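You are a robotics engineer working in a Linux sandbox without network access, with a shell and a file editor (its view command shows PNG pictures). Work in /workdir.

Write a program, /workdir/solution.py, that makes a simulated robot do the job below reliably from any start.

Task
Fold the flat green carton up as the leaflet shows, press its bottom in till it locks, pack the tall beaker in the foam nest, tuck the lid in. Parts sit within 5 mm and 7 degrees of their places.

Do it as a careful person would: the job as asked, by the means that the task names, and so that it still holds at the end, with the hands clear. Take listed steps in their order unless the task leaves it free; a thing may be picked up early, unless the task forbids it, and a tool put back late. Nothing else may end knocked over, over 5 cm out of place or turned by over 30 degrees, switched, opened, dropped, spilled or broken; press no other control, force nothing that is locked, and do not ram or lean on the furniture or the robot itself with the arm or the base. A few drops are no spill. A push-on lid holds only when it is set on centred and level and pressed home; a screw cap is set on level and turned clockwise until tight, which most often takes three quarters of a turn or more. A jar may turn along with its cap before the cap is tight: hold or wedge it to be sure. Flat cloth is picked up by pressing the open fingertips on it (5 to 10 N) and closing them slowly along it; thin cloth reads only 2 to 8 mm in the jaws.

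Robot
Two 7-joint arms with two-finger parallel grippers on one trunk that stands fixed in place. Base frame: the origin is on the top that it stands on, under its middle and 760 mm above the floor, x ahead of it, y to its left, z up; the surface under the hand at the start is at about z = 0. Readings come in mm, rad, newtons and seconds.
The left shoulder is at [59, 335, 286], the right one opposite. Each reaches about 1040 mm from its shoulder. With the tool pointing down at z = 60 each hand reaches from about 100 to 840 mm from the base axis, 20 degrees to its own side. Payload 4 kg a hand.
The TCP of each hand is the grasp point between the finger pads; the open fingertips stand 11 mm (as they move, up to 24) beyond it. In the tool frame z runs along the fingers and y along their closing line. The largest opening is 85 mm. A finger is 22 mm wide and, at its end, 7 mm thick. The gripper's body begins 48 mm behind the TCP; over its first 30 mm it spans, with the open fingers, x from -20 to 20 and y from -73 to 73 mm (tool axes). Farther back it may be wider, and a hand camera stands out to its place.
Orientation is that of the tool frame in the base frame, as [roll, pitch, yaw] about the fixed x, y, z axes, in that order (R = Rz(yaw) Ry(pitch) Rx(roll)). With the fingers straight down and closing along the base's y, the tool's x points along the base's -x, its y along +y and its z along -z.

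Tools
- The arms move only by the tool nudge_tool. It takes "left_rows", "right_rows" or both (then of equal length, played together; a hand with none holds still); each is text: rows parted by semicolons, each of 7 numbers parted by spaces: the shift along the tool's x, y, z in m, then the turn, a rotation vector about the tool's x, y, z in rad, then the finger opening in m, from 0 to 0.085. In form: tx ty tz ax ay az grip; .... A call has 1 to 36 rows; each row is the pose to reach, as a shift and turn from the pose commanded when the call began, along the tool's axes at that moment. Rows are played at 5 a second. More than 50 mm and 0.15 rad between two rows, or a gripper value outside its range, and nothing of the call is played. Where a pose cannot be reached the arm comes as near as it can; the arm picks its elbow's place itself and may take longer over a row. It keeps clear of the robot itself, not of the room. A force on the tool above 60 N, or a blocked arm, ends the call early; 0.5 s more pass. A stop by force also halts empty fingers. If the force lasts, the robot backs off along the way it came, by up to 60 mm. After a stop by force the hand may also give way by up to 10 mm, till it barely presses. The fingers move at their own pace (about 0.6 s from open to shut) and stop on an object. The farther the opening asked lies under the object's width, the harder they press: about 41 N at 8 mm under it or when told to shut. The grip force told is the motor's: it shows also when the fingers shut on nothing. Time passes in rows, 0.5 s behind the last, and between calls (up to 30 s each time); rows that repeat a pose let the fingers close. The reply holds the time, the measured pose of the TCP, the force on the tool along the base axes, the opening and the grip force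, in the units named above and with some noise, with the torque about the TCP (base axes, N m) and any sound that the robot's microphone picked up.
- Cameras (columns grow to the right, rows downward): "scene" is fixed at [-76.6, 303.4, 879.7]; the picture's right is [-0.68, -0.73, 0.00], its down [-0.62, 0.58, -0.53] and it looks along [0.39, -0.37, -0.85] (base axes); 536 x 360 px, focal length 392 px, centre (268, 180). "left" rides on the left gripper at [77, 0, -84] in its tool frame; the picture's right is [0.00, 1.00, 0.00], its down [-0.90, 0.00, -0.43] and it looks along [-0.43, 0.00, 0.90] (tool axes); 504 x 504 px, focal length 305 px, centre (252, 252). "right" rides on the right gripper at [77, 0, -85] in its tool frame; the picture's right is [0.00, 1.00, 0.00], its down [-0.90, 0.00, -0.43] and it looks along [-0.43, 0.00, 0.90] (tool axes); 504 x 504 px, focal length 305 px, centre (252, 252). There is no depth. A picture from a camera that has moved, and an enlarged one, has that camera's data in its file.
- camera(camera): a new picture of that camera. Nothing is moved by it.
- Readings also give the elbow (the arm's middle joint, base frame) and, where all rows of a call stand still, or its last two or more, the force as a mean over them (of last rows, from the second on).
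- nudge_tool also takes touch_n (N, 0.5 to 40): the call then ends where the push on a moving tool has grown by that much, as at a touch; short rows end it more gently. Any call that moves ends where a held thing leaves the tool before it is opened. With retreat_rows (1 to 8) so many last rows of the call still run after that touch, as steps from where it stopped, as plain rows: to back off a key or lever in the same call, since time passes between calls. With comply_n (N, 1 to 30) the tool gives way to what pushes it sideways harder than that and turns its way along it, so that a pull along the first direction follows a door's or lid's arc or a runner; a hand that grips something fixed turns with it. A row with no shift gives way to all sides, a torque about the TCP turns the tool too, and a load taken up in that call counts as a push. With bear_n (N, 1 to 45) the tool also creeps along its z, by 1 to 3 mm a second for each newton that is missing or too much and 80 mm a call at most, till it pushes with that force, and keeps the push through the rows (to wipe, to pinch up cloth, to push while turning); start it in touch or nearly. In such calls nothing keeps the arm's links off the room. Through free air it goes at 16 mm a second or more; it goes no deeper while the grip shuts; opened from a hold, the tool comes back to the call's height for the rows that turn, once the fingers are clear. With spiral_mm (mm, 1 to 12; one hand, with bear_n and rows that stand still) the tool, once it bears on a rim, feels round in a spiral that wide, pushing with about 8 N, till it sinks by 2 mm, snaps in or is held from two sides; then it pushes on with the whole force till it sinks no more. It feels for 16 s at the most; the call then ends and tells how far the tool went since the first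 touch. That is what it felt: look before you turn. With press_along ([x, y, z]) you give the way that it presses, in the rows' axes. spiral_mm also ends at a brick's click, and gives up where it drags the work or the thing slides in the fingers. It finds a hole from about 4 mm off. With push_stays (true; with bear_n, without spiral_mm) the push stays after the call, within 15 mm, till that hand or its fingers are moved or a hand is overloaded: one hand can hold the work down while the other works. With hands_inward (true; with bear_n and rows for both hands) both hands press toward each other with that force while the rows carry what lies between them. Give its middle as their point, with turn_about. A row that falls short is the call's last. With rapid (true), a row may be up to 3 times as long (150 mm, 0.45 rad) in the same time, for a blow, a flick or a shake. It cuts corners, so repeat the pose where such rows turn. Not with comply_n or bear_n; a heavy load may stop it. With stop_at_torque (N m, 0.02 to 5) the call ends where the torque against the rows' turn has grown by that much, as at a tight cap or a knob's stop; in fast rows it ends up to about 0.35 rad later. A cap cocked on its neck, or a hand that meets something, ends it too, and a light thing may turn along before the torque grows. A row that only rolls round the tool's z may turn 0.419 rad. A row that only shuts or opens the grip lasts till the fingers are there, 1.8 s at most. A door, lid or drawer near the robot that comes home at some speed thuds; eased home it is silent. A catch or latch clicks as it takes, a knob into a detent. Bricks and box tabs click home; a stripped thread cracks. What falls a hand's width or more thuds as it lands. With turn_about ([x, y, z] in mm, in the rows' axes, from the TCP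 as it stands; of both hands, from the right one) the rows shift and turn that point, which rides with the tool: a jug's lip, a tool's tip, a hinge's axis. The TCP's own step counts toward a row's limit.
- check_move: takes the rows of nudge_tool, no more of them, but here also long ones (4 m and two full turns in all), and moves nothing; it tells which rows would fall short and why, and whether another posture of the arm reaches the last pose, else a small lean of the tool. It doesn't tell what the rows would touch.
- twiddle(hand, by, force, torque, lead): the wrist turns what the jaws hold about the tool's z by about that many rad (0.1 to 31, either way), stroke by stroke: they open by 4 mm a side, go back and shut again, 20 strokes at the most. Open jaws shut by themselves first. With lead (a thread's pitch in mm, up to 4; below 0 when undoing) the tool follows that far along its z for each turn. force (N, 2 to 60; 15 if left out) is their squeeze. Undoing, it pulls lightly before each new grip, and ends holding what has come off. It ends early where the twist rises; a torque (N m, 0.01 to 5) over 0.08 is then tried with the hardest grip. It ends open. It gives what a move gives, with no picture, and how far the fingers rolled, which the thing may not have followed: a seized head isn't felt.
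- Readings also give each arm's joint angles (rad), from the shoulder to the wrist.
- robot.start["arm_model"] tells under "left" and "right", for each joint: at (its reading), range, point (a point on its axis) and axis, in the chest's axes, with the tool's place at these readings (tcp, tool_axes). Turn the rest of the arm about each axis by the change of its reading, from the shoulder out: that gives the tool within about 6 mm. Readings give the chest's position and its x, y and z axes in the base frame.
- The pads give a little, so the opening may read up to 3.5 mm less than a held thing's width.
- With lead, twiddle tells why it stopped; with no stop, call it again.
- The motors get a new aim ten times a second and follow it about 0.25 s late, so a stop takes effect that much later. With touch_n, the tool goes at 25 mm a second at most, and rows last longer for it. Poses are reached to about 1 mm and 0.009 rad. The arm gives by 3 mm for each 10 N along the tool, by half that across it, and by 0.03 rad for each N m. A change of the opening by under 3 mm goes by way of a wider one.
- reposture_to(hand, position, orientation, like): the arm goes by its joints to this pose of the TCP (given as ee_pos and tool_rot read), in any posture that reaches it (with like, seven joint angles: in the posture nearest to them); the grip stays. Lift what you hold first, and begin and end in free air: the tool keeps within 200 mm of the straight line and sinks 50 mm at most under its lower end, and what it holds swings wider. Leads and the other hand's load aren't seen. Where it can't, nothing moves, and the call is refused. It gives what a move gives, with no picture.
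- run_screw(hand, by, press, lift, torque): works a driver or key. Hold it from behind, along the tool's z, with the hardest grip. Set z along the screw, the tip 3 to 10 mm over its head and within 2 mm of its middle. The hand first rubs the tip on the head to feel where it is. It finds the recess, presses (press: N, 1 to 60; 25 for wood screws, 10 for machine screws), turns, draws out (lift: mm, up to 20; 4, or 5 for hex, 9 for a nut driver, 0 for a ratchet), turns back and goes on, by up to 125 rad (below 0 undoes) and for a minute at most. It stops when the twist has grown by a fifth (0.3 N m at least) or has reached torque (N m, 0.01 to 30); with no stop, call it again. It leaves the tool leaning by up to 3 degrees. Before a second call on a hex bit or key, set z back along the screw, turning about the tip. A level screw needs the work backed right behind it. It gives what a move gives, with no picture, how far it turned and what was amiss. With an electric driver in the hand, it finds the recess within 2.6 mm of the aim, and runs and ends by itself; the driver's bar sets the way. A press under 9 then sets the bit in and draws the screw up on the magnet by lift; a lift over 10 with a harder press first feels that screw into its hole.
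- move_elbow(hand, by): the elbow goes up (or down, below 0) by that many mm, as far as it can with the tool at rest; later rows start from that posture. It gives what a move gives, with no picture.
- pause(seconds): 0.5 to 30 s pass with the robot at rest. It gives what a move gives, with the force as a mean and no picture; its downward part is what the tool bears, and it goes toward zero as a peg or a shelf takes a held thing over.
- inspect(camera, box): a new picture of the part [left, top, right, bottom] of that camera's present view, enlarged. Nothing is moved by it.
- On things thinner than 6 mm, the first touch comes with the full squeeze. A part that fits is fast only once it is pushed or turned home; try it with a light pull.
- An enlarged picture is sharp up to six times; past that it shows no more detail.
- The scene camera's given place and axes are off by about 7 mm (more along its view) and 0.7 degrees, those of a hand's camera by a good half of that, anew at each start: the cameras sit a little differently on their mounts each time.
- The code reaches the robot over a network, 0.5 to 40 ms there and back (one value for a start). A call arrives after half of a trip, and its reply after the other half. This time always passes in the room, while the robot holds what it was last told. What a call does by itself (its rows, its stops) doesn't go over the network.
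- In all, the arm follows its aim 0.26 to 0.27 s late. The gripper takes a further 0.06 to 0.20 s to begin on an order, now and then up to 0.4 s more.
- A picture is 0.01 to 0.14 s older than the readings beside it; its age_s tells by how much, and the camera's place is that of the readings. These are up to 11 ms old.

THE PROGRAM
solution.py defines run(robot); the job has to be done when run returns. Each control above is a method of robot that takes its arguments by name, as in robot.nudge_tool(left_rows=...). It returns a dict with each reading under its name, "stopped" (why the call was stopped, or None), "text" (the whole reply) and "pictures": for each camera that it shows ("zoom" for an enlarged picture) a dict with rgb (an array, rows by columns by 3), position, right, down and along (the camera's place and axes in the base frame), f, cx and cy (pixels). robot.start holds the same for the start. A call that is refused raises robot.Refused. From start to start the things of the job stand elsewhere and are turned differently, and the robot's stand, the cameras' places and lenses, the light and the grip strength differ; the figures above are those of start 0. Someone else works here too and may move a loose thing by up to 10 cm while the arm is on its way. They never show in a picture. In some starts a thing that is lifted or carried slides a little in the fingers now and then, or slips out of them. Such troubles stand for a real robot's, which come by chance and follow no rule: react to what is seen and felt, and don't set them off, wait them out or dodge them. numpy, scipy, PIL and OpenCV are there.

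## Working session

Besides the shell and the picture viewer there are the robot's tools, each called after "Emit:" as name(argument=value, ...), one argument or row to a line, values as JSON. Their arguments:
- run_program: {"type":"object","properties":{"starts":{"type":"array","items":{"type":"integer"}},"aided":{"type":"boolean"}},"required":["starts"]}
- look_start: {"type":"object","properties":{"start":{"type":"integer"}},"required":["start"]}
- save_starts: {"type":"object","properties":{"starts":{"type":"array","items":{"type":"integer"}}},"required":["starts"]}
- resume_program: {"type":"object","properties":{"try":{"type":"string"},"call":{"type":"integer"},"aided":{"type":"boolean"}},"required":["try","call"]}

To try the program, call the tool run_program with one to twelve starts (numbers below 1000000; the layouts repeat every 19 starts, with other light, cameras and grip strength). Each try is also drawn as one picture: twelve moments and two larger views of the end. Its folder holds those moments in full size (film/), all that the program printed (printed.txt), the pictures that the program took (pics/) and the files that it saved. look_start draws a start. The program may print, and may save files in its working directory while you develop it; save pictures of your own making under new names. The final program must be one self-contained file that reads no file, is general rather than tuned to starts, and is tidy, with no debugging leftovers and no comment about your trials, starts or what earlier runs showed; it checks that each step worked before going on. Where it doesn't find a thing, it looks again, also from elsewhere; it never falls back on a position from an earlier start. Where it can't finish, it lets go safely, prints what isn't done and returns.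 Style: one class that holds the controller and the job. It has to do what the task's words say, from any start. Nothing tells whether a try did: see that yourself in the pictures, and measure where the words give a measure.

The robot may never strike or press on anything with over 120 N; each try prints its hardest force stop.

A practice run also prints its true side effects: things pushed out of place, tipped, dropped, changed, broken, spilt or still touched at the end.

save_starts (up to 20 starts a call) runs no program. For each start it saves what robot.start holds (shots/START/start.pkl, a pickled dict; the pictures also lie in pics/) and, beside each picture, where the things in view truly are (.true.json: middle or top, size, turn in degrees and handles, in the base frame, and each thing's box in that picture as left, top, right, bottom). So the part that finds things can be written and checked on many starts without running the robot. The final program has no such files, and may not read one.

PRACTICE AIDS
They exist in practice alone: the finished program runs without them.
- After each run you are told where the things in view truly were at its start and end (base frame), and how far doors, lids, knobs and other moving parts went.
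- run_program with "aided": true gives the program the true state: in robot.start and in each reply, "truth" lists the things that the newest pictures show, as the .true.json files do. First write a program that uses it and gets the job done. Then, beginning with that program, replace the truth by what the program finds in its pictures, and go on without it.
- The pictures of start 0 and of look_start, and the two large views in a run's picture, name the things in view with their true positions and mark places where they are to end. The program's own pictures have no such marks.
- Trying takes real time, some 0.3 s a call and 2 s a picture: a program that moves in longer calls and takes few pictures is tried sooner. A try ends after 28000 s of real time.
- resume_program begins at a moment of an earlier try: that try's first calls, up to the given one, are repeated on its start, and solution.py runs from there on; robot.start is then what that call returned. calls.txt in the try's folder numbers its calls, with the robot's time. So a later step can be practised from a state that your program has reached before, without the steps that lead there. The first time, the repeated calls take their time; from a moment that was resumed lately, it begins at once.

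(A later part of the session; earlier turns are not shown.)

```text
truly, at the end (base frame, mm): green beaker carton middle [384.0, 200.0, 60.0], turned 177.0 degrees; green beaker carton lid middle [387.0, 250.0, 120.0], turned to 90.1 degrees (shut 90.0, open 0.0); green beaker carton first dust flap middle [352.0, 255.0, 119.0], turned to 90.0 degrees (shut 90.0, open 0.0); green beaker carton tuck flap middle [389.0, 298.0, 110.0], turned to 89.4 degrees (shut 90.0, open 0.0); tuck flap middle [620.0, 296.0, 267.0], turned to 87.0 degrees (shut 90.0, open 0.0); tuck flap middle [622.0, 179.0, 270.0], turned to 78.0 degrees (shut 90.0, open 0.0); green beaker carton front wall middle [388.0, 299.0, 58.0], turned to 89.3 degrees (shut 90.0, open 4.0); tuck flap middle [607.0, 413.0, 235.0], turned to 63.0 degrees (shut 90.0, open 0.0); front wall middle [616.0, 296.0, 178.0], turned to 89.9 degrees (shut 0.0, open 90.0); green beaker carton side wall middle [331.0, 252.0, 59.0], turned to 89.3 degrees (shut 90.0, open 4.0); green beaker carton other side wall middle [440.0, 247.0, 59.0], turned to 89.3 degrees (shut 90.0, open 4.0); first dust flap middle [663.0, 261.0, 242.0], turned to 80.0 degrees (shut 90.0, open 0.0); lid middle [669.0, 296.0, 258.0], turned to 68.5 degrees (shut 90.0, open -15.0); second dust flap middle [663.0, 331.0, 242.0], turned to 80.0 degrees (shut 90.0, open 0.0); front wall middle [611.0, 413.0, 178.0], turned to 89.9 degrees (shut 0.0, open 90.0); front wall middle [618.0, 179.0, 178.0], turned to 90.0 degrees (shut 0.0, open 90.0)
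truly, parts that move: tuck flap turns from 90 (shut) to 0 (open) degrees: 87 at the start, 87 to 87 on the way, 87 at the end; tuck flap turns from 90 (shut) to 0 (open) degrees: 86 at the start, 86 to 86 on the way, 86 at the end; lid turns from 90 (shut) to -15 (open) degrees: 5.1 at the start, 5.1 to 5.1 on the way, 5.1 at the end; lid turns from 90 (shut) to -15 (open) degrees: 5.6 at the start, 5.6 to 5.6 on the way, 5.6 at the end; lid turns from 90 (shut) to -15 (open) degrees: 6.8 at the start, 6.8 to 6.8 on the way, 6.8 at the end; lid turns from 90 (shut) to -15 (open) degrees: 2.4 at the start, 2.4 to 2.4 on the way, 2.4 at the end; lid turns from 90 (shut) to -15 (open) degrees: 6.2 at the start, 6.2 to 6.2 on the way, 6.2 at the end; second hooked bottom flap turns from 90 (shut) to 0 (open) degrees: 3.6 at the start, 3.6 to 3.6 on the way, 3.6 at the end

start 7020: the program ran to its end; ended at 407 s after 228 calls; force stops 0; side effects: none; picture: runs/072_start7020/film.png
truly, at the start (base frame, mm): green beaker carton middle [264.0, 116.0, 0.0], turned -21.0 degrees; foam nest middle [228.0, -182.0, 32.0], turned 119.0 degrees; tall beaker middle [340.0, -157.0, 54.0], turned 87.0 degrees; tuck flap middle [607.0, 113.0, 235.0], turned to 63.0 degrees (shut 90.0, open 0.0); front wall middle [611.0, 113.0, 178.0], turned to 89.9 degrees (shut 0.0, open 90.0); lid middle [660.0, 113.0, 242.0], turned to 87.2 degrees (shut 90.0, open -15.0); tuck flap middle [622.0, -121.0, 270.0], turned to 78.0 degrees (shut 90.0, open 0.0); tuck flap middle [620.0, -4.0, 267.0], turned to 87.0 degrees (shut 90.0, open 0.0); other side wall middle [661.0, 167.0, 180.0], turned to 89.9 degrees (shut 0.0, open 90.0); first dust flap middle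 [664.0, -156.0, 242.0], turned to 80.0 degrees (shut 90.0, open 0.0); tuck flap middle [620.0, 235.0, 133.0], turned to 86.0 degrees (shut 90.0, open 0.0); second dust flap middle [663.0, 31.0, 242.0], turned to 80.0 degrees (shut 90.0, open 0.0); tuck flap middle [613.0, 117.0, 111.0], turned to 58.0 degrees (shut 90.0, open 0.0); front wall middle [616.0, -4.0, 178.0], turned to 89.9 degrees (shut 0.0, open 90.0); front wall middle [618.0, -121.0, 178.0], turned to 90.0 degrees (shut 0.0, open 90.0); side wall middle [667.0, -176.0, 179.0], turned to 90.0 degrees (shut 0.0, open 90.0)
truly, at the end (base frame, mm): green beaker carton lid middle [388.0, 179.0, 120.0], turned to 90.1 degrees (shut 90.0, open 0.0); green beaker carton first dust flap middle [353.0, 185.0, 119.0], turned to 90.0 degrees (shut 90.0, open 0.0); green beaker carton tuck flap middle [391.0, 228.0, 110.0], turned to 89.4 degrees (shut 90.0, open 0.0); tuck flap middle [607.0, 113.0, 235.0], turned to 63.0 degrees (shut 90.0, open 0.0); green beaker carton front wall middle [390.0, 229.0, 58.0], turned to 89.3 degrees (shut 90.0, open 4.0); green beaker carton side wall middle [333.0, 183.0, 59.0], turned to 89.3 degrees (shut 90.0, open 4.0); green beaker carton other side wall middle [442.0, 176.0, 59.0], turned to 89.3 degrees (shut 90.0, open 4.0); front wall middle [611.0, 113.0, 178.0], turned to 89.9 degrees (shut 0.0, open 90.0); tuck flap middle [620.0, 235.0, 133.0], turned to 86.0 degrees (shut 90.0, open 0.0); other side wall middle [661.0, 167.0, 180.0], turned to 89.9 degrees (shut 0.0, open 90.0); green beaker carton notched bottom flap middle [388.0, 200.0, 3.0], turned to 89.8 degrees (shut 90.0, open 0.0); gift carton blank middle [400.0, 375.0, 38.0], turned -90.0 degrees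; tuck flap middle [613.0, 117.0, 111.0], turned to 58.0 degrees (shut 90.0, open 0.0); tuck flap middle [620.0, -4.0, 267.0], turned to 87.0 degrees (shut 90.0, open 0.0); bottom tongue flap middle [315.0, 374.0, 40.0], turned to -3.5 degrees (shut 90.0, open 0.0); lid middle [465.0, 324.0, 12.0], turned to 2.4 degrees (shut 90.0, open -15.0)
truly, parts that move: tuck flap turns from 90 (shut) to 0 (open) degrees: 63 at the start, 63 to 63 on the way, 63 at the end; front wall turns from 0 (shut) to 90 (open) degrees: 89.9 at the start, 89.9 to 89.9 on the way, 89.9 at the end; lid turns from 90 (shut) to -15 (open) degrees: 87.2 at the start, 2.4 to 87.2 on the way, 2.4 at the end; tuck flap turns from 90 (shut) to 0 (open) degrees: 78 at the start, 78 to 78 on the way, 78 at the end; tuck flap turns from 90 (shut) to 0 (open) degrees: 87 at the start, 87 to 87 on the way, 87 at the end; other side wall turns from 0 (shut) to 90 (open) degrees: 89.9 at the start, 89.9 to 90 on the way, 89.9 at the end; first dust flap turns from 90 (shut) to 0 (open) degrees: 80 at the start, 80 to 88.5 on the way, 80 at the end; tuck flap turns from 90 (shut) to 0 (open) degrees: 86 at the start, 86 to 86 on the way, 86 at the end

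start 7021: the program ran to its end; ended at 430 s after 242 calls; force stops 0; side effects: none; picture: runs/072_start7021/film.png
truly, at the start (base frame, mm): foam nest middle [212.0, -129.0, 32.0], turned -85.0 degrees; tall beaker middle [326.0, -71.0, 54.0], turned -165.0 degrees; tuck flap middle [572.0, -71.0, 270.0], turned to 78.0 degrees (shut 90.0, open 0.0); tuck flap middle [557.0, 163.0, 235.0], turned to 63.0 degrees (shut 90.0, open 0.0); second dust flap middle [608.0, 197.0, 239.0], turned to 88.5 degrees (shut 90.0, open 0.0); tuck flap middle [570.0, 285.0, 133.0], turned to 86.0 degrees (shut 90.0, open 0.0); front wall middle [568.0, -71.0, 178.0], turned to 90.0 degrees (shut 0.0, open 90.0); front wall middle [561.0, 163.0, 178.0], turned to 89.9 degrees (shut 0.0, open 90.0); first dust flap middle [614.0, -106.0, 242.0], turned to 80.0 degrees (shut 90.0, open 0.0); other side wall middle [611.0, 217.0, 180.0], turned to 89.9 degrees (shut 0.0, open 90.0); lid middle [610.0, 163.0, 242.0], turned to 87.2 degrees (shut 90.0, open -15.0); lid middle [622.0, -72.0, 259.0], turned to 67.0 degrees (shut 90.0, open -15.0); side wall middle [617.0, -126.0, 179.0], turned to 90.0 degrees (shut 0.0, open 90.0); tuck flap middle [568.0, 401.0, 141.0], turned to 87.0 degrees (shut 90.0, open 0.0); second dust flap middle [616.0, -37.0, 242.0], turned to 80.0 degrees (shut 90.0, open 0.0); lid middle [620.0, 283.0, 131.0], turned to 76.5 degrees (shut 90.0, open -15.0)
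truly, at the end (base frame, mm): tuck flap middle [557.0, 163.0, 235.0], turned to 63.0 degrees (shut 90.0, open 0.0); green beaker carton lid middle [387.0, 209.0, 120.0], turned to 90.1 degrees (shut 90.0, open 0.0); green beaker carton first dust flap middle [353.0, 215.0, 119.0], turned to 90.0 degrees (shut 90.0, open 0.0); green beaker carton tuck flap middle [391.0, 258.0, 110.0], turned to 89.4 degrees (shut 90.0, open 0.0); front wall middle [561.0, 163.0, 178.0], turned to 89.9 degrees (shut 0.0, open 90.0); lid middle [610.0, 163.0, 242.0], turned to 87.2 degrees (shut 90.0, open -15.0); tuck flap middle [570.0, 285.0, 133.0], turned to 86.0 degrees (shut 90.0, open 0.0); other side wall middle [611.0, 217.0, 180.0], turned to 89.9 degrees (shut 0.0, open 90.0); green beaker carton front wall middle [390.0, 259.0, 58.0], turned to 89.3 degrees (shut 90.0, open 4.0); green beaker carton side wall middle [332.0, 214.0, 59.0], turned to 89.3 degrees (shut 90.0, open 4.0); green beaker carton other side wall middle [441.0, 205.0, 59.0], turned to 89.3 degrees (shut 90.0, open 4.0); tuck flap middle [570.0, 46.0, 267.0], turned to 87.0 degrees (shut 90.0, open 0.0); tuck flap middle [563.0, 167.0, 111.0], turned to 58.0 degrees (shut 90.0, open 0.0); second dust flap middle [613.0, 81.0, 242.0], turned to 80.0 degrees (shut 90.0, open 0.0); tuck flap middle [568.0, 401.0, 141.0], turned to 87.0 degrees (shut 90.0, open 0.0); notched bottom flap middle [591.0, 163.0, 122.0], turned to 89.9 degrees (shut 90.0, open 0.0)
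truly, parts that move: tuck flap turns from 90 (shut) to 0 (open) degrees: 78 at the start, 78 to 78 on the way, 78 at the end; tuck flap turns from 90 (shut) to 0 (open) degrees: 63 at the start, 63 to 63 on the way, 63 at the end; second dust flap turns from 90 (shut) to 0 (open) degrees: 88.5 at the start, 88.5 to 88.5 on the way, 88.5 at the end; tuck flap turns from 90 (shut) to 0 (open) degrees: 86 at the start, 86 to 86 on the way, 86 at the end; front wall turns from 0 (shut) to 90 (open) degrees: 90 at the start, 90 to 90 on the way, 90 at the end; front wall turns from 0 (shut) to 90 (open) degrees: 89.9 at the start, 89.9 to 89.9 on the way, 89.9 at the end; first dust flap turns from 90 (shut) to 0 (open) degrees: 80 at the start, 80 to 88.5 on the way, 80 at the end; other side wall turns from 0 (shut) to 90 (open) degrees: 89.9 at the start, 89.9 to 90 on the way, 89.9 at the end

start 7022: the program ran to its end; ended at 403 s after 225 calls; force stops 0; side effects: none; picture: runs/072_start7022/film.png
truly, at the start (base frame, mm): green beaker carton middle [293.0, 244.0, 0.0], turned 117.0 degrees; foam nest middle [184.0, -6.0, 32.0], turned 133.0 degrees; tall beaker middle [336.0, 36.0, 54.0], turned 90.0 degrees; tuck flap middle [572.0, 29.0, 270.0], turned to 78.0 degrees (shut 90.0, open 0.0); tuck flap middle [557.0, 263.0, 235.0], turned to 63.0 degrees (shut 90.0, open 0.0); second dust flap middle [608.0, 297.0, 239.0], turned to 88.5 degrees (shut 90.0, open 0.0); front wall middle [568.0, 29.0, 178.0], turned to 90.0 degrees (shut 0.0, open 90.0); tuck flap middle [570.0, 385.0, 133.0], turned to 86.0 degrees (shut 90.0, open 0.0); tuck flap middle [568.0, 501.0, 141.0], turned to 87.0 degrees (shut 90.0, open 0.0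); tuck flap middle [570.0, 146.0, 267.0], turned to 87.0 degrees (shut 90.0, open 0.0); lid middle [610.0, 263.0, 242.0], turned to 87.2 degrees (shut 90.0, open -15.0); other side wall middle [612.0, 317.0, 180.0], turned to 89.9 degrees (shut 0.0, open 90.0); first dust flap middle [615.0, -6.0, 242.0], turned to 80.0 degrees (shut 90.0, open 0.0); front wall middle [561.0, 263.0, 178.0], turned to 89.9 degrees (shut 0.0, open 90.0); lid middle [622.0, 28.0, 259.0], turned to 67.0 degrees (shut 90.0, open -15.0); tuck flap middle [562.0, 35.0, 111.0], turned to 58.0 degrees (shut 90.0, open 0.0)
truly, at the end (base frame, mm): green beaker carton middle [383.0, 151.0, 60.0], turned 179.0 degrees; tuck flap middle [557.0, 263.0, 235.0], turned to 63.0 degrees (shut 90.0, open 0.0); green beaker carton lid middle [384.0, 200.0, 120.0], turned to 90.1 degrees (shut 90.0, open 0.0); green beaker carton first dust flap middle [349.0, 204.0, 119.0], turned to 90.0 degrees (shut 90.0, open 0.0); green beaker carton tuck flap middle [384.0, 249.0, 110.0], turned to 89.4 degrees (shut 90.0, open 0.0); tuck flap middle [570.0, 146.0, 267.0], turned to 87.0 degrees (shut 90.0, open 0.0); front wall middle [561.0, 263.0, 178.0], turned to 89.9 degrees (shut 0.0, open 90.0); lid middle [610.0, 263.0, 242.0], turned to 87.2 degrees (shut 90.0, open -15.0); front wall middle [566.0, 146.0, 178.0], turned to 89.9 degrees (shut 0.0, open 90.0); lid middle [619.0, 146.0, 258.0], turned to 68.5 degrees (shut 90.0, open -15.0); green beaker carton front wall middle [383.0, 250.0, 58.0], turned to 89.3 degrees (shut 90.0, open 4.0); side wall middle [610.0, 208.0, 179.0], turned to 89.9 degrees (shut 0.0, open 90.0); green beaker carton side wall middle [328.0, 201.0, 59.0], turned to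 89.3 degrees (shut 90.0, open 4.0); first dust flap middle [613.0, 111.0, 242.0], turned to 80.0 degrees (shut 90.0, open 0.0); other side wall middle [616.0, 201.0, 179.0], turned to 89.9 degrees (shut 0.0, open 90.0); tuck flap middle [563.0, 267.0, 111.0], turned to 58.0 degrees (shut 90.0, open 0.0)
truly, parts that move: tuck flap turns from 90 (shut) to 0 (open) degrees: 78 at the start, 78 to 78 on the way, 78 at the end; tuck flap turns from 90 (shut) to 0 (open) degrees: 63 at the start, 63 to 63 on the way, 63 at the end; second dust flap turns from 90 (shut) to 0 (open) degrees: 88.5 at the start, 80 to 88.5 on the way, 80 at the end; front wall turns from 0 (shut) to 90 (open) degrees: 90 at the start, 90 to 90 on the way, 90 at the end; tuck flap turns from 90 (shut) to 0 (open) degrees: 86 at the start, 86 to 86 on the way, 86 at the end; tuck flap turns from 90 (shut) to 0 (open) degrees: 87 at the start, 87 to 87 on the way, 87 at the end; tuck flap turns from 90 (shut) to 0 (open) degrees: 87 at the start, 87 to 87 on the way, 87 at the end; lid turns from 90 (shut) to -15 (open) degrees: 87.2 at the start, 87.2 to 87.2 on the way, 87.2 at the end
```

View /workdir/runs/072_start7014/film.png

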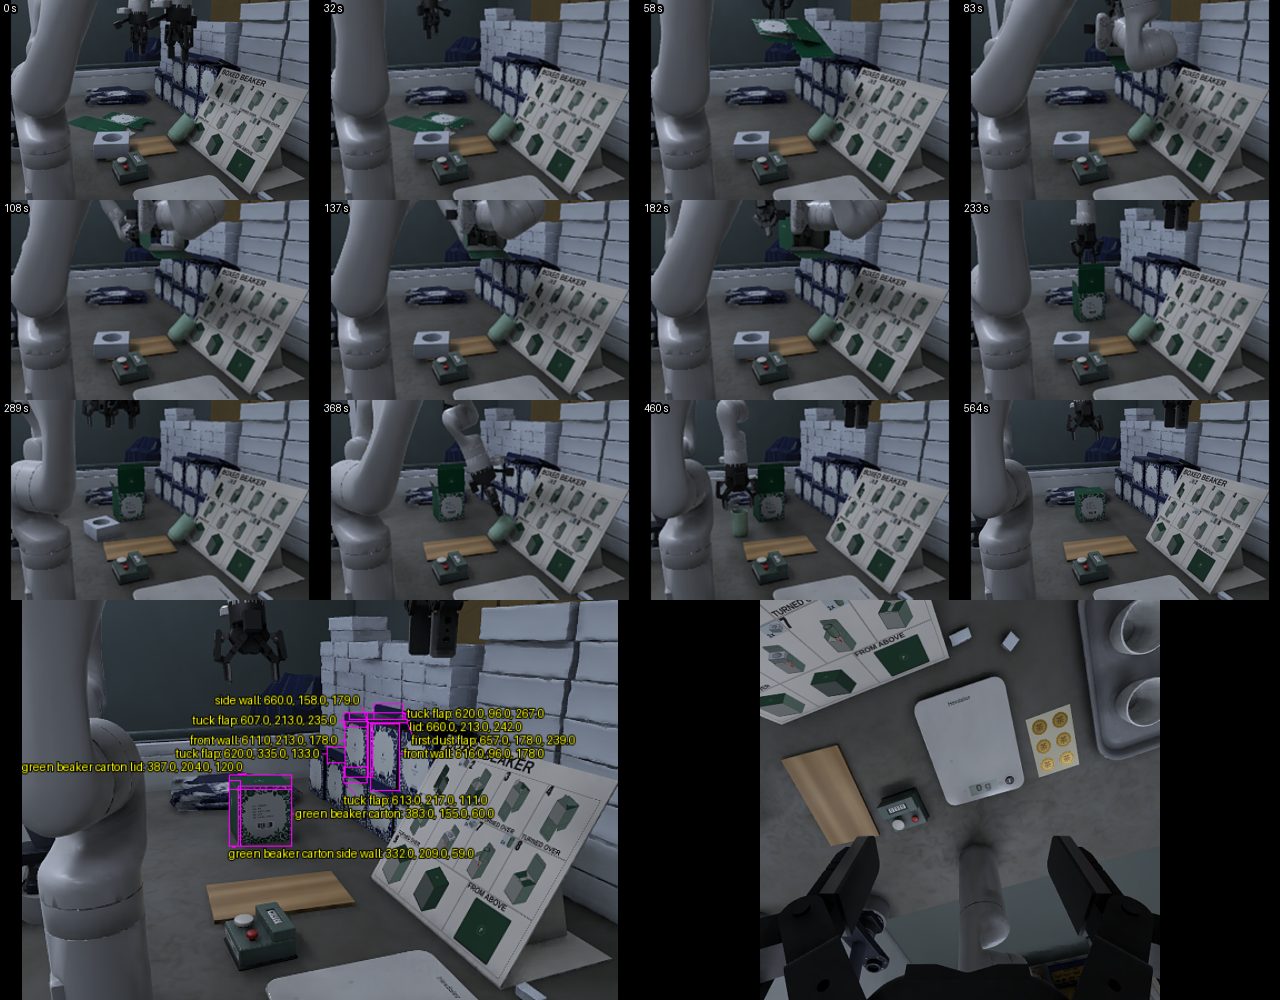

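```bash
cd /workdir; sed -n 420,800p solution.py
```

```text
                gaps.append(np.where((aside > 0) & (z > top), np.hypot(aside, z - top), np.maximum(aside, z - top)))
        return (np.array(gaps) - radii).min()

    def obstacles(self):
        """Upright cylinders round the things of the job: name, middle, radius and top."""
        found = []
        if self.nest is not None:
            found.append(('nest', self.nest[:3, 3], 62, self.nest[2, 3] + 26))
        if self.beaker is not None:
            found.append(('beaker', self.beaker[:3, 3], 30, self.beaker[2, 3] + 46))
        if self.carton is not None and self.standing():
            found += [('box', self.box(across, front, 0)[:3, 3], 34, 165)
                      for across in (-34, 34) for front in (-22, 22)]
            found += [('lid', self.box(across, -54, 0)[:3, 3], 20, 240) for across in (-40, 0, 40)]
        return found

    def choose(self, hand, options, opening, ignore=(), wanted=0.22, height=0):
        """Of (cost, pose, data) the cheapest that the arm reaches, with gaps and joint margins counted in.

        With a height to travel at, a pose costs more if the arm would have to change its posture for it."""
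        rated = sorted(((cost + 2 * max(0, 25 - self.clearance(pose, opening, ignore)), pose, data)
                        for cost, pose, data in options
                        if self.in_reach(hand, pose) and self.in_reach(hand, self.lifted(hand, pose, height))),
                       key=lambda option: option[0])
        best = (np.inf, None, None)
        for cost, pose, data in rated:
            if cost >= best[0]:
                break
            margin = self.posture(hand, pose)[1]
            cost += 500 * max(0, wanted - margin)
            if margin > 0.02 and cost < best[0]:
                cost += 20 * (height > 0 and self.route(hand, pose, height, 1)[0] is None)
                best = min(best, (cost, pose, data), key=lambda option: option[0])
        if best[1] is None:
            raise RuntimeError('the %s arm finds no way to reach there' % hand)
        return best[1:]

    def in_reach(self, hand, pose):
        return 280 < np.linalg.norm(carried(pose, -309 * Z) - self.shoulder(hand)) < 718

    def viewpoint(self, target, along, right, distance, above=14):
        """The tool's pose that shows the target so many degrees above the picture's middle."""
        along = unit(along)
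        camera = shift(target - along * distance) @ aimed(along, np.cross(along, right)) @ spin(-above * X)
        return camera @ inverse(self.MOUNT)

    # ------------------------------------------------------------------ pictures

    def look(self, hand):
        """A new picture of a hand's camera."""
        picture = self.robot.camera(camera=hand)['pictures'][hand]
        given = shift(picture['position']) @ aimed(picture['along'], np.array(picture['down'], float))
        view = SimpleNamespace(hand=hand, rgb=np.asarray(picture['rgb']), given=given, focal=picture['f'],
                               centre=np.array([picture['cx'], picture['cy']]) - 0.5, opening=self.opening(hand))
        return self.develop(view) if hand in self.table_colour else view

    def load(self, hand):
        """Points round the nest or the beaker that a hand holds, or None."""
        if not self.holding[hand]:
            return None
        nest = np.vstack([SHAPES['nest'] + Z * height for height in (-23, 23)])
        return carried(self.aim[hand] @ self.held, 1.04 * (nest if 'nest' in self.holding[hand] else SHAPES['beaker']))

    def develop(self, view, hidden=None):
        """Adds the corrected pose, the colour channels and the part that the fingers and a hidden body leave free."""
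        view.pose = view.given @ self.correction[view.hand]
        logs = np.log(np.float32(view.rgb) / np.float32(self.table_colour[view.hand]) + 0.08)
        view.green = logs @ np.float32([-0.75, 1, -0.25])
        view.blue = logs @ np.float32([-0.5, -0.5, 1])
        view.light = logs.mean(2)
        colours = np.exp(logs)
        greenness = colours @ np.float32([-0.75, 1, -0.25])
        view.contrast = {'carton': greenness / 0.09, 'nest': np.sqrt(colours) @ np.float32([-0.5, 0, 1.5]) / 0.15,
                         'beaker': np.minimum(greenness, 0.35) / 0.1, 'mouth': -view.light / 0.35}
        own = SimpleNamespace(pose=self.MOUNT @ self.correction[view.hand], focal=view.focal, centre=view.centre)
        view.clear = np.ones(view.light.shape, np.float32)
        half, tip = view.opening / 2, tip_reach(view.opening)
        for side in (-1, 1):
            for part in (((12, half - 1, half + 9, tip + 1), (12, half - 1, half + 15, tip - 32)),
                         ((20, half - 2, half + 24, tip - 36), (20, 0, half / 2 + 60, -58))):
                corners = [(x, side * y, z) for width, inner, outer, z in part
                           for x in (-width, width) for y in (inner, outer)]
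                cv2.fillConvexPoly(view.clear, cv2.convexHull(np.int32(project(own, np.array(corners)))), 0)
        if hidden is not None:
            cv2.fillConvexPoly(view.clear, cv2.convexHull(np.int32(project(view, hidden))), 0)
        green, blue = (cv2.blur(image, (3, 3)) for image in (view.green, view.blue))
        evidence = {'carton': (view.green - 0.4) / 0.1,
                    'nest': np.minimum.reduce([(blue - 0.1) / 0.04, (view.light - 0.3) / 0.2, (0.15 - green) / 0.05]),
                    'beaker': np.minimum((green - 0.115) / 0.05, (0.6 - green) / 0.1),
                    'mouth': np.minimum((green - 0.19) / 0.04, (0.65 - green) / 0.1)}
        view.evidence = {kind: cv2.resize(np.clip(image, -1, 1) * view.clear, None, fx=1 / 3, fy=1 / 3,
                                          interpolation=cv2.INTER_AREA) for kind, image in evidence.items()}
        return view

    @staticmethod
    def triangulate(views, poses, tracks):
        """The points that the tracks of pixels show, and the pixel errors that are left."""
        cameras = [SimpleNamespace(pose=pose, focal=view.focal, centre=view.centre) for view, pose in zip(views, poses)]
        ways = np.stack([unit(rays(camera, np.nan_to_num(tracks[:, k]))) for k, camera in enumerate(cameras)], 1)
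        across = (np.eye(3) - ways[..., None] * ways[..., None, :]) * ~np.isnan(tracks[..., :1, None])
        sums = np.einsum('nvij,vj->ni', across, [pose[:3, 3] for pose in poses])
        points = np.linalg.solve(across.sum(1) + 1e-9 * np.eye(3), sums[..., None])[..., 0]
        return points, np.nan_to_num(np.stack([project(camera, points) for camera in cameras], 1) - tracks)

    def match(self, views):
        """Pixels of the same features in several views, NaN where a view lacks one."""
        finder, features, groups = cv2.SIFT_create(1500, contrastThreshold=0.015), [], []
        for view in views:
            keys, marks = finder.detectAndCompute(cv2.cvtColor(view.rgb, cv2.COLOR_RGB2GRAY), np.uint8(view.clear))
            features.append((np.array([key.pt for key in keys]) - 0.25, np.sqrt(marks / marks.sum(1, keepdims=True))))
        for i, j in itertools.combinations(range(len(views)), 2):
            likeness = features[i][1] @ features[j][1].T
            partner, gap = likeness.argmax(1), 1 - np.sort(likeness, 1)[:, -2:]
            kept = np.flatnonzero((likeness.argmax(0)[partner] == np.arange(len(partner)))
                                  & (gap[:, 1] < 0.72 * gap[:, 0]))
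            pairs = np.stack([features[i][0][kept], features[j][0][partner[kept]]], 1)
            points, errors = self.triangulate((views[i], views[j]), (views[i].given, views[j].given), pairs)
            for k in kept[(abs(errors).max((1, 2), initial=0) < 8) & (abs(points[:, 2] - 90) < 170)]:
                new = {(i, k), (j, partner[k])}
                groups = [group for group in groups if not group & new] + [
                    new.union(*(group for group in groups if group & new))]
        tracks = np.full((len(groups), len(views), 2), np.nan)
        for track, group in zip(tracks, groups):
            for i, k in group:
                track[i] = features[i][0][k]
        return tracks

    def calibrate(self, views):
        """Finds how a camera sits on its mount: features must meet in space, the open pads lie on their edges."""
        tracks = self.match(views)
        seen = ~np.isnan(tracks[..., 0])

        def change(x):
            return shift(x[:3]) @ spin(x[3:6] / 5)

        def feature_errors(x):
            poses = [view.given @ change(x) @ change(own) for view, own in zip(views, x[6:].reshape(-1, 6))]
            errors = self.triangulate(views, poses, tracks)[1]
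            return np.r_[errors[seen].ravel(), 0.05 * x[:3], 0.15 * x[3:6], 2 * x[6:]]

        def pad_pixels(x, points):
            own = SimpleNamespace(pose=self.MOUNT @ change(x), focal=views[0].focal, centre=views[0].centre)
            return project(own, points)

        edges = [((-11, side * 42.65, z), Z, (-1, -side, 0)) for side in (-1, 1) for z in np.linspace(-18, 3, 10)]
        edges += [((x, side * 42.65, 11), X, (0, -side, 1)) for side in (-1, 1) for x in np.linspace(-7, 7, 10)]
        points, along, outward = (np.array(part, float) for part in zip(*edges))
        darkness = -np.mean([view.light for view in views], 0)
        x = np.zeros(6 + 6 * len(views))
        for scale in (1, 0.3):
            x = least_squares(feature_errors, x, loss='cauchy', f_scale=scale, max_nfev=20).x
        for reach in (9, 5, 3, 2):
            pixels = pad_pixels(x, points)
            normals = edge_normals(pixels, pad_pixels(x, points + along), pad_pixels(x, points + outward))
            offset, drop = find_edges(darkness, pixels, normals, reach)
            x = least_squares(lambda x: np.r_[feature_errors(x), (drop > 0.1) * (
                ((pad_pixels(x, points) - pixels) * normals).sum(1) - offset)],
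                x, loss='cauchy', f_scale=reach / 6, max_nfev=15).x
        misfit = np.median(abs(feature_errors(x)))
        if misfit < self.misfit[views[0].hand]:
            self.correction[views[0].hand], self.misfit[views[0].hand] = change(x), misfit

    def balance(self, views):
        """Takes the commonest colour in front of the robot, the table's, as this camera's grey."""
        colours = []
        for view in views:
            pixels = project(SimpleNamespace(pose=view.given, focal=view.focal, centre=view.centre), self.TABLE)
            shown = (pixels > 1).all(-1) & (pixels < [502, 290]).all(-1)
            colours.append(sample(np.float32(view.rgb), pixels)[shown])
        logs = np.log(np.vstack(colours) + 2)
        mode = np.median(logs, 0)
        for width in (0.15, 0.08, 0.05, 0.03):
            apart = logs - mode
            level = apart.mean(1, keepdims=True)
            weight = np.exp(-((apart - level) ** 2).sum(1) / width ** 2 - (level[:, 0] / 0.3) ** 2)
            mode = weight @ logs / weight.sum()
        self.table_colour[views[0].hand] = np.exp(mode) - 2

    def free_table(self, views, glare=0.42):
        """For each cell of TABLE how far it is from the nearest one that is not bare table or under the flat carton."""
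        votes, shown = 0, 0
        for view in views:
            pixels = project(view, self.TABLE)
            green, blue, light = (sample(cv2.blur(own, (5, 5)), pixels) for own in (view.green, view.blue, view.light))
            clear = sample(view.clear, pixels) > 0.99
            votes += clear & (np.hypot(green, blue) < 0.075) & (light > -0.9) & (light < glare)
            shown += clear
        bare = (votes > 0.34 * shown) & (votes >= np.minimum(shown, 2))
        if self.carton.pose[2, 3] < 20:
            bare |= inside(self.FOOTPRINT * 1.04, carried(inverse(self.carton.pose), self.TABLE)[..., :2])
        bare = cv2.morphologyEx(np.uint8(bare), cv2.MORPH_CLOSE, np.ones((3, 3)))
        return 5 * cv2.distanceTransform(bare, cv2.DIST_L2, 5)

    def free_spots(self):
        """Spots on the table and how much room there is round each, the standing box counted in."""
        spots = self.TABLE[30:76:3, 30:170:3].reshape(-1, 3)
        room = self.room(self.free, spots)
        if self.standing():
            room = np.minimum(room, np.linalg.norm((spots - self.box(0, 0, 0)[:3, 3])[:, :2], axis=1) - 130)
        return spots, room

    def room(self, free, points):
        """How much bare table there is round these points."""
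        return sample(free, (points[..., 1::-1] - self.TABLE[0, 0, 1::-1]) / 5)

    # ------------------------------------------------------------------ models and their fit to pictures

    def carton_faces(self, pose, angles):
        """Each face is a pose, an outline and how green its outside and its inside are."""
        walls, tube = [pose], angles['tube']
        for before, turn, after in ((54, 180 - tube, 49), (49, tube, 54), (54, 180 - tube, 49)):
            walls.append(walls[-1] @ shift(before * X) @ spin(Y * turn) @ shift(after * X))
        faces = [(wall, SHAPES['side' if k % 2 else 'front'], (1 if k else 0.5, 0)) for k, wall in enumerate(walls)]
        faces += [(wall @ shift(-hinge * Y) @ spin(X * angles[name]), SHAPES[name], (1, 0))
                  for wall, name, hinge in zip(walls, ('notched', 'hook1', 'tongue', 'hook2'),
                                               (58.4, 58.8, 59.3, 58.8))]
        faces += [(wall @ shift(60 * Y) @ spin(-X * angles[name]), SHAPES[name], (1, 1))
                  for wall, name in zip(walls[1:], ('dust1', 'lid', 'dust2'))]
        return faces + [(faces[-2][0] @ shift(98.5 * Y) @ spin(-X * angles['tuck']), SHAPES['tuck'], (1, 1))]

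    @staticmethod
    def render(view, faces, step=1):
        """For every so many pixels which face shows there (or -1) and its colour."""
        size = len(view.rgb) // step
        camera, centre = inverse(view.pose), (view.centre + 0.5) / step - 0.5
        across, down = np.float32((np.arange(size) - centre[:, None]) * step / view.focal)
        nearest, shade = np.zeros((2, size, size), np.float32)
        label = np.full((size, size), -1)
        for k, (pose, outline, colours) in enumerate(faces):
            local = camera @ pose
            corners = carried(local, outline)
            corners = corners[corners[:, 2] > 20]
            if len(corners) < 3:
                continue
            pixels = corners[:, :2] / corners[:, 2:] * view.focal / step + centre
            (left, top), (right, bottom) = np.clip(np.int32([pixels.min(0), pixels.max(0) + 2]), 0, size)
            if left == right or top == bottom:
                continue
            part = np.s_[top:bottom, left:right]
            polygon = np.int32((pixels - [left, top]) * 16)
            mask = cv2.fillPoly(np.zeros(label[part].shape, np.uint8), [polygon], 1, shift=4)
            plane = local[:3, 2] / (local[:3, 2] @ local[:3, 3] + 1e-6)
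            nearness = mask * (plane[0] * across[left:right] + plane[1] * down[top:bottom, None] + plane[2])
            front = nearness > nearest[part]
            nearest[part][front], label[part][front] = nearness[front], k
            shade[part][front] = colours[int(local[:3, 2] @ local[:3, 3] > 0)]
        return label, shade

    def faces(self, kind, thing, view):
        """The faces of the carton, the nest's top with its hole, the beaker's mouth or its silhouette from a camera."""
        if kind == 'carton':
            return self.carton_faces(thing.pose, thing.angles)
        if kind == 'nest':
            up = abs(thing.pose[2, :3]).argmax()
            if up < 2:
                normal, length = thing.pose[:3, up] * np.sign(thing.pose[2, up]), NEST[1 - up]
                top = placed(thing.pose[:3, 3] + normal * NEST[up], aimed(normal, thing.pose[:3, 2]))
                return [(top, mirrored((length, -NEST[2]), (length, NEST[2])), (1, 0))]
            return [(thing.pose @ shift(22.8 * Z), SHAPES['nest'], (1, 0)),
                    (thing.pose @ shift(23 * Z), SHAPES['hole'], (0, 0))]
        if kind == 'mouth':
            return [(thing.pose @ shift(46 * Z), RING * 25.6, (1, 0))]
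        sight = (thing.pose - view.pose)[:3, 3]
        plane = placed(thing.pose[:3, 3], aimed(sight, view.pose[:3, 0]))
        points = carried(inverse(plane) @ thing.pose, SHAPES['beaker'])
        sides = ConvexHull(points[:, :2] / (1 + points[:, 2:] / np.linalg.norm(sight))).equations
        return [(plane, RING / (RING[:, :2] @ (sides[:, :2] / -sides[:, 2:]).T).max(1, keepdims=True), (1, 1))]

    def agreement(self, kind, thing, views):
        """How many pixels that a thing would colour have its colour, less those that have not."""
        return sum(((self.render(view, self.faces(kind, thing, view), 3)[1] > 0.7) * view.evidence[kind]).sum()
                   for view in views)

    def edge_errors(self, kind, thing, nudged, view, reach):
        """At the edges where a thing changes colour: how far off they are, how clear, and how nudges move them."""
        def outlines(faces, along=0):
            return project(view, np.vstack([carried(pose, np.roll(shape, along, 0)) for pose, shape, _ in faces]))

        faces = self.faces(kind, thing, view)
        label, shade = self.render(view, faces)
        owner = np.concatenate([np.full(len(shape), k) for k, (_, shape, _) in enumerate(faces)])
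        pixels, before, after = (outlines(faces, along) for along in (0, 1, -1))
        normals = unit(after - before)[:, ::-1] * [1, -1]
        sides = np.clip(np.int32(np.rint(pixels + normals * np.reshape([-2.5, 2.5], (2, 1, 1)))), 0, len(label) - 1)
        labels, shades = (image[sides[..., 1], sides[..., 0]] for image in (label, shade))
        kept = (((labels == owner).sum(0) == 1) & (abs(shades[0] - shades[1]) > 0.7)
                & ((unit(after - pixels) * unit(pixels - before)).sum(1) > 0.9)
                & (sample(cv2.erode(view.clear, np.ones((7, 7)), borderValue=0), pixels) > 0.99))
        if not kept.any():
            return np.zeros(0), np.zeros(0), np.zeros((0, len(nudged)))
        normals = (normals * (shades[0] - shades[1])[:, None])[kept]
        offsets, drops = find_edges(view.contrast[kind], pixels[kept], normals, reach)
        moves = [((outlines(self.faces(kind, other, view)) - pixels)[kept] * normals).sum(1) for other in nudged]
        return offsets, np.clip(2 * drops - 1, 0, 1), np.transpose(moves)

    @staticmethod
    def varied(thing, frame, spread, loose):
        """A function from numbers about as large as 1 to the thing shifted, turned (in a frame) and folded.

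        A fold that is still straight is taken to be much less loose."""
        def vary(x):
            change = np.multiply(spread, x[:6])
            folds = {name: thing.angles[name] + amount * loose[name] * (1 if abs(thing.angles[name]) > 5 else 0.25)
                     for name, amount in zip(loose, x[6:])}
            pose = frame @ shift(change[:3]) @ spin(change[3:]) @ inverse(frame) @ thing.pose
            return model(pose, {**thing.angles, **folds})
        return vary

    def climb(self, kind, vary, size, views):
        """Changes one number at a time, in ever smaller steps, while the thing's colours agree better."""
        x = np.zeros(size)
        best = self.agreement(kind, vary(x), views)
        price = 2 + 0.004 * abs(best)
        for scale, change, sign in itertools.product((1, 0.5, 0.5, 0.25), np.eye(size), (1, -1)):
            for _ in range(4):
                tried = x + sign * scale * change
                score = self.agreement(kind, vary(tried), views) - price * tried @ tried
                if score <= best:
                    break
                best, x = score, tried
        return x

    def snap(self, kind, vary, x, views):
        """Moves a thing's edges onto those in the pictures. Its support is the share of them that was found."""
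        for reach in (9, 9, 6, 4, 3, 2, 2):
            nudged = [vary(x + change) for change in 0.01 * np.eye(len(x))]
            parts = [self.edge_errors(kind, vary(x), nudged, view, reach) for view in views]
            offsets, clarity, moves = (np.concatenate(part) for part in zip(*parts))
            moves, step = 100 * moves, np.zeros(len(x))
            for width in (reach, reach / 2, reach / 3, reach / 3):
                weights = clarity / (1 + ((offsets - moves @ step) / width) ** 2) ** 2 / (0.5 + reach / 3) ** 2
                step = np.linalg.solve(moves.T * weights @ moves + np.eye(len(x)), moves.T @ (weights * offsets) - x)
            x = x + step
        thing = vary(x)
        edges = (clarity * (abs(offsets - moves @ step) < 1.5)).sum()
        thing.support = edges / (len(offsets) + 5)
        thing.score = edges * thing.support
        return thing

    def measure(self, kind, thing, views, frame, spread, loose=None):
        """The thing as the pictures show it. Spread and loose tell how far its pose and its folds may be off."""
        vary, start = self.varied(thing, frame, spread, loose or {}), np.zeros(6 + len(loose or {}))
        return max((self.snap(kind, vary, x, views) for x in (start, self.climb(kind, vary, len(start), views))),
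                   key=lambda found: found.score)

    def seek(self, kind, views, stances, height, width, spread):
        """Looks all over the table for a thing in one of these stances, where its colour gathers at a height."""
        votes, shown = 0, 0
        for view in views:
            pixels = project(view, self.TABLE + height * Z)
            votes += np.maximum(0, sample(view.evidence[kind], (pixels - 1) / 3))
            shown += sample(view.clear, pixels)
        votes, found = cv2.blur(votes / (shown + 0.5), (width // 5, width // 5)), []
        while len(found) < 4 and (not found or votes.max() > 0.12):
            spot = self.TABLE.reshape(-1, 3)[votes.argmax()]
            votes[np.linalg.norm(self.TABLE - spot, axis=2) < width] = 0
            near = sorted(views, key=lambda view: -view.focal / np.linalg.norm(view.pose[:3, 3] - spot) * sample(
                cv2.blur(view.clear, (91, 91), borderType=cv2.BORDER_CONSTANT),
                project(view, spot + height * Z))[0])[:4]
            things = [model(shift(spot) @ stance.pose, stance.angles) for stance in stances]
            tries = []
            for thing in sorted(things, key=lambda thing: -self.agreement(kind, thing, near))[:3]:
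                vary = self.varied(thing, shift(spot + height * Z), np.multiply(spread, 4), {})
                thing = vary(self.climb(kind, vary, 6, near))
                vary = self.varied(thing, shift(thing.pose[:3, 3]), spread, {})
                tries.append(self.snap(kind, vary, np.zeros(6), near))
            found.append(max(tries, key=lambda thing: thing.support))
        return max(found, key=lambda thing: thing.support)

    # ------------------------------------------------------------------ what there is to see

    def standing(self):
        return self.carton.pose[2, 1] > 0.9

    def find_carton(self, views):
        """Looks for the flat carton or, once its bottom is locked, for the standing box."""
        if self.carton is not None and self.carton.angles['tongue'] > 80:
            stances = [model(spin(Z * yaw) @ shift(0, 49, 60.5) @ aimed(Y, Z), {**self.carton.angles, **guess})
                       for yaw in range(0, 360, 15) for guess in self.guesses]
            return self.seek('carton', views, stances, 130, 110, (4, 4, 0.2, 0.1, 0.1, 2.5))
        flat = dict(tube=4, notched=0, hook1=0, hook2=0, tongue=0, dust1=0, dust2=0, lid=0, tuck=0)
```

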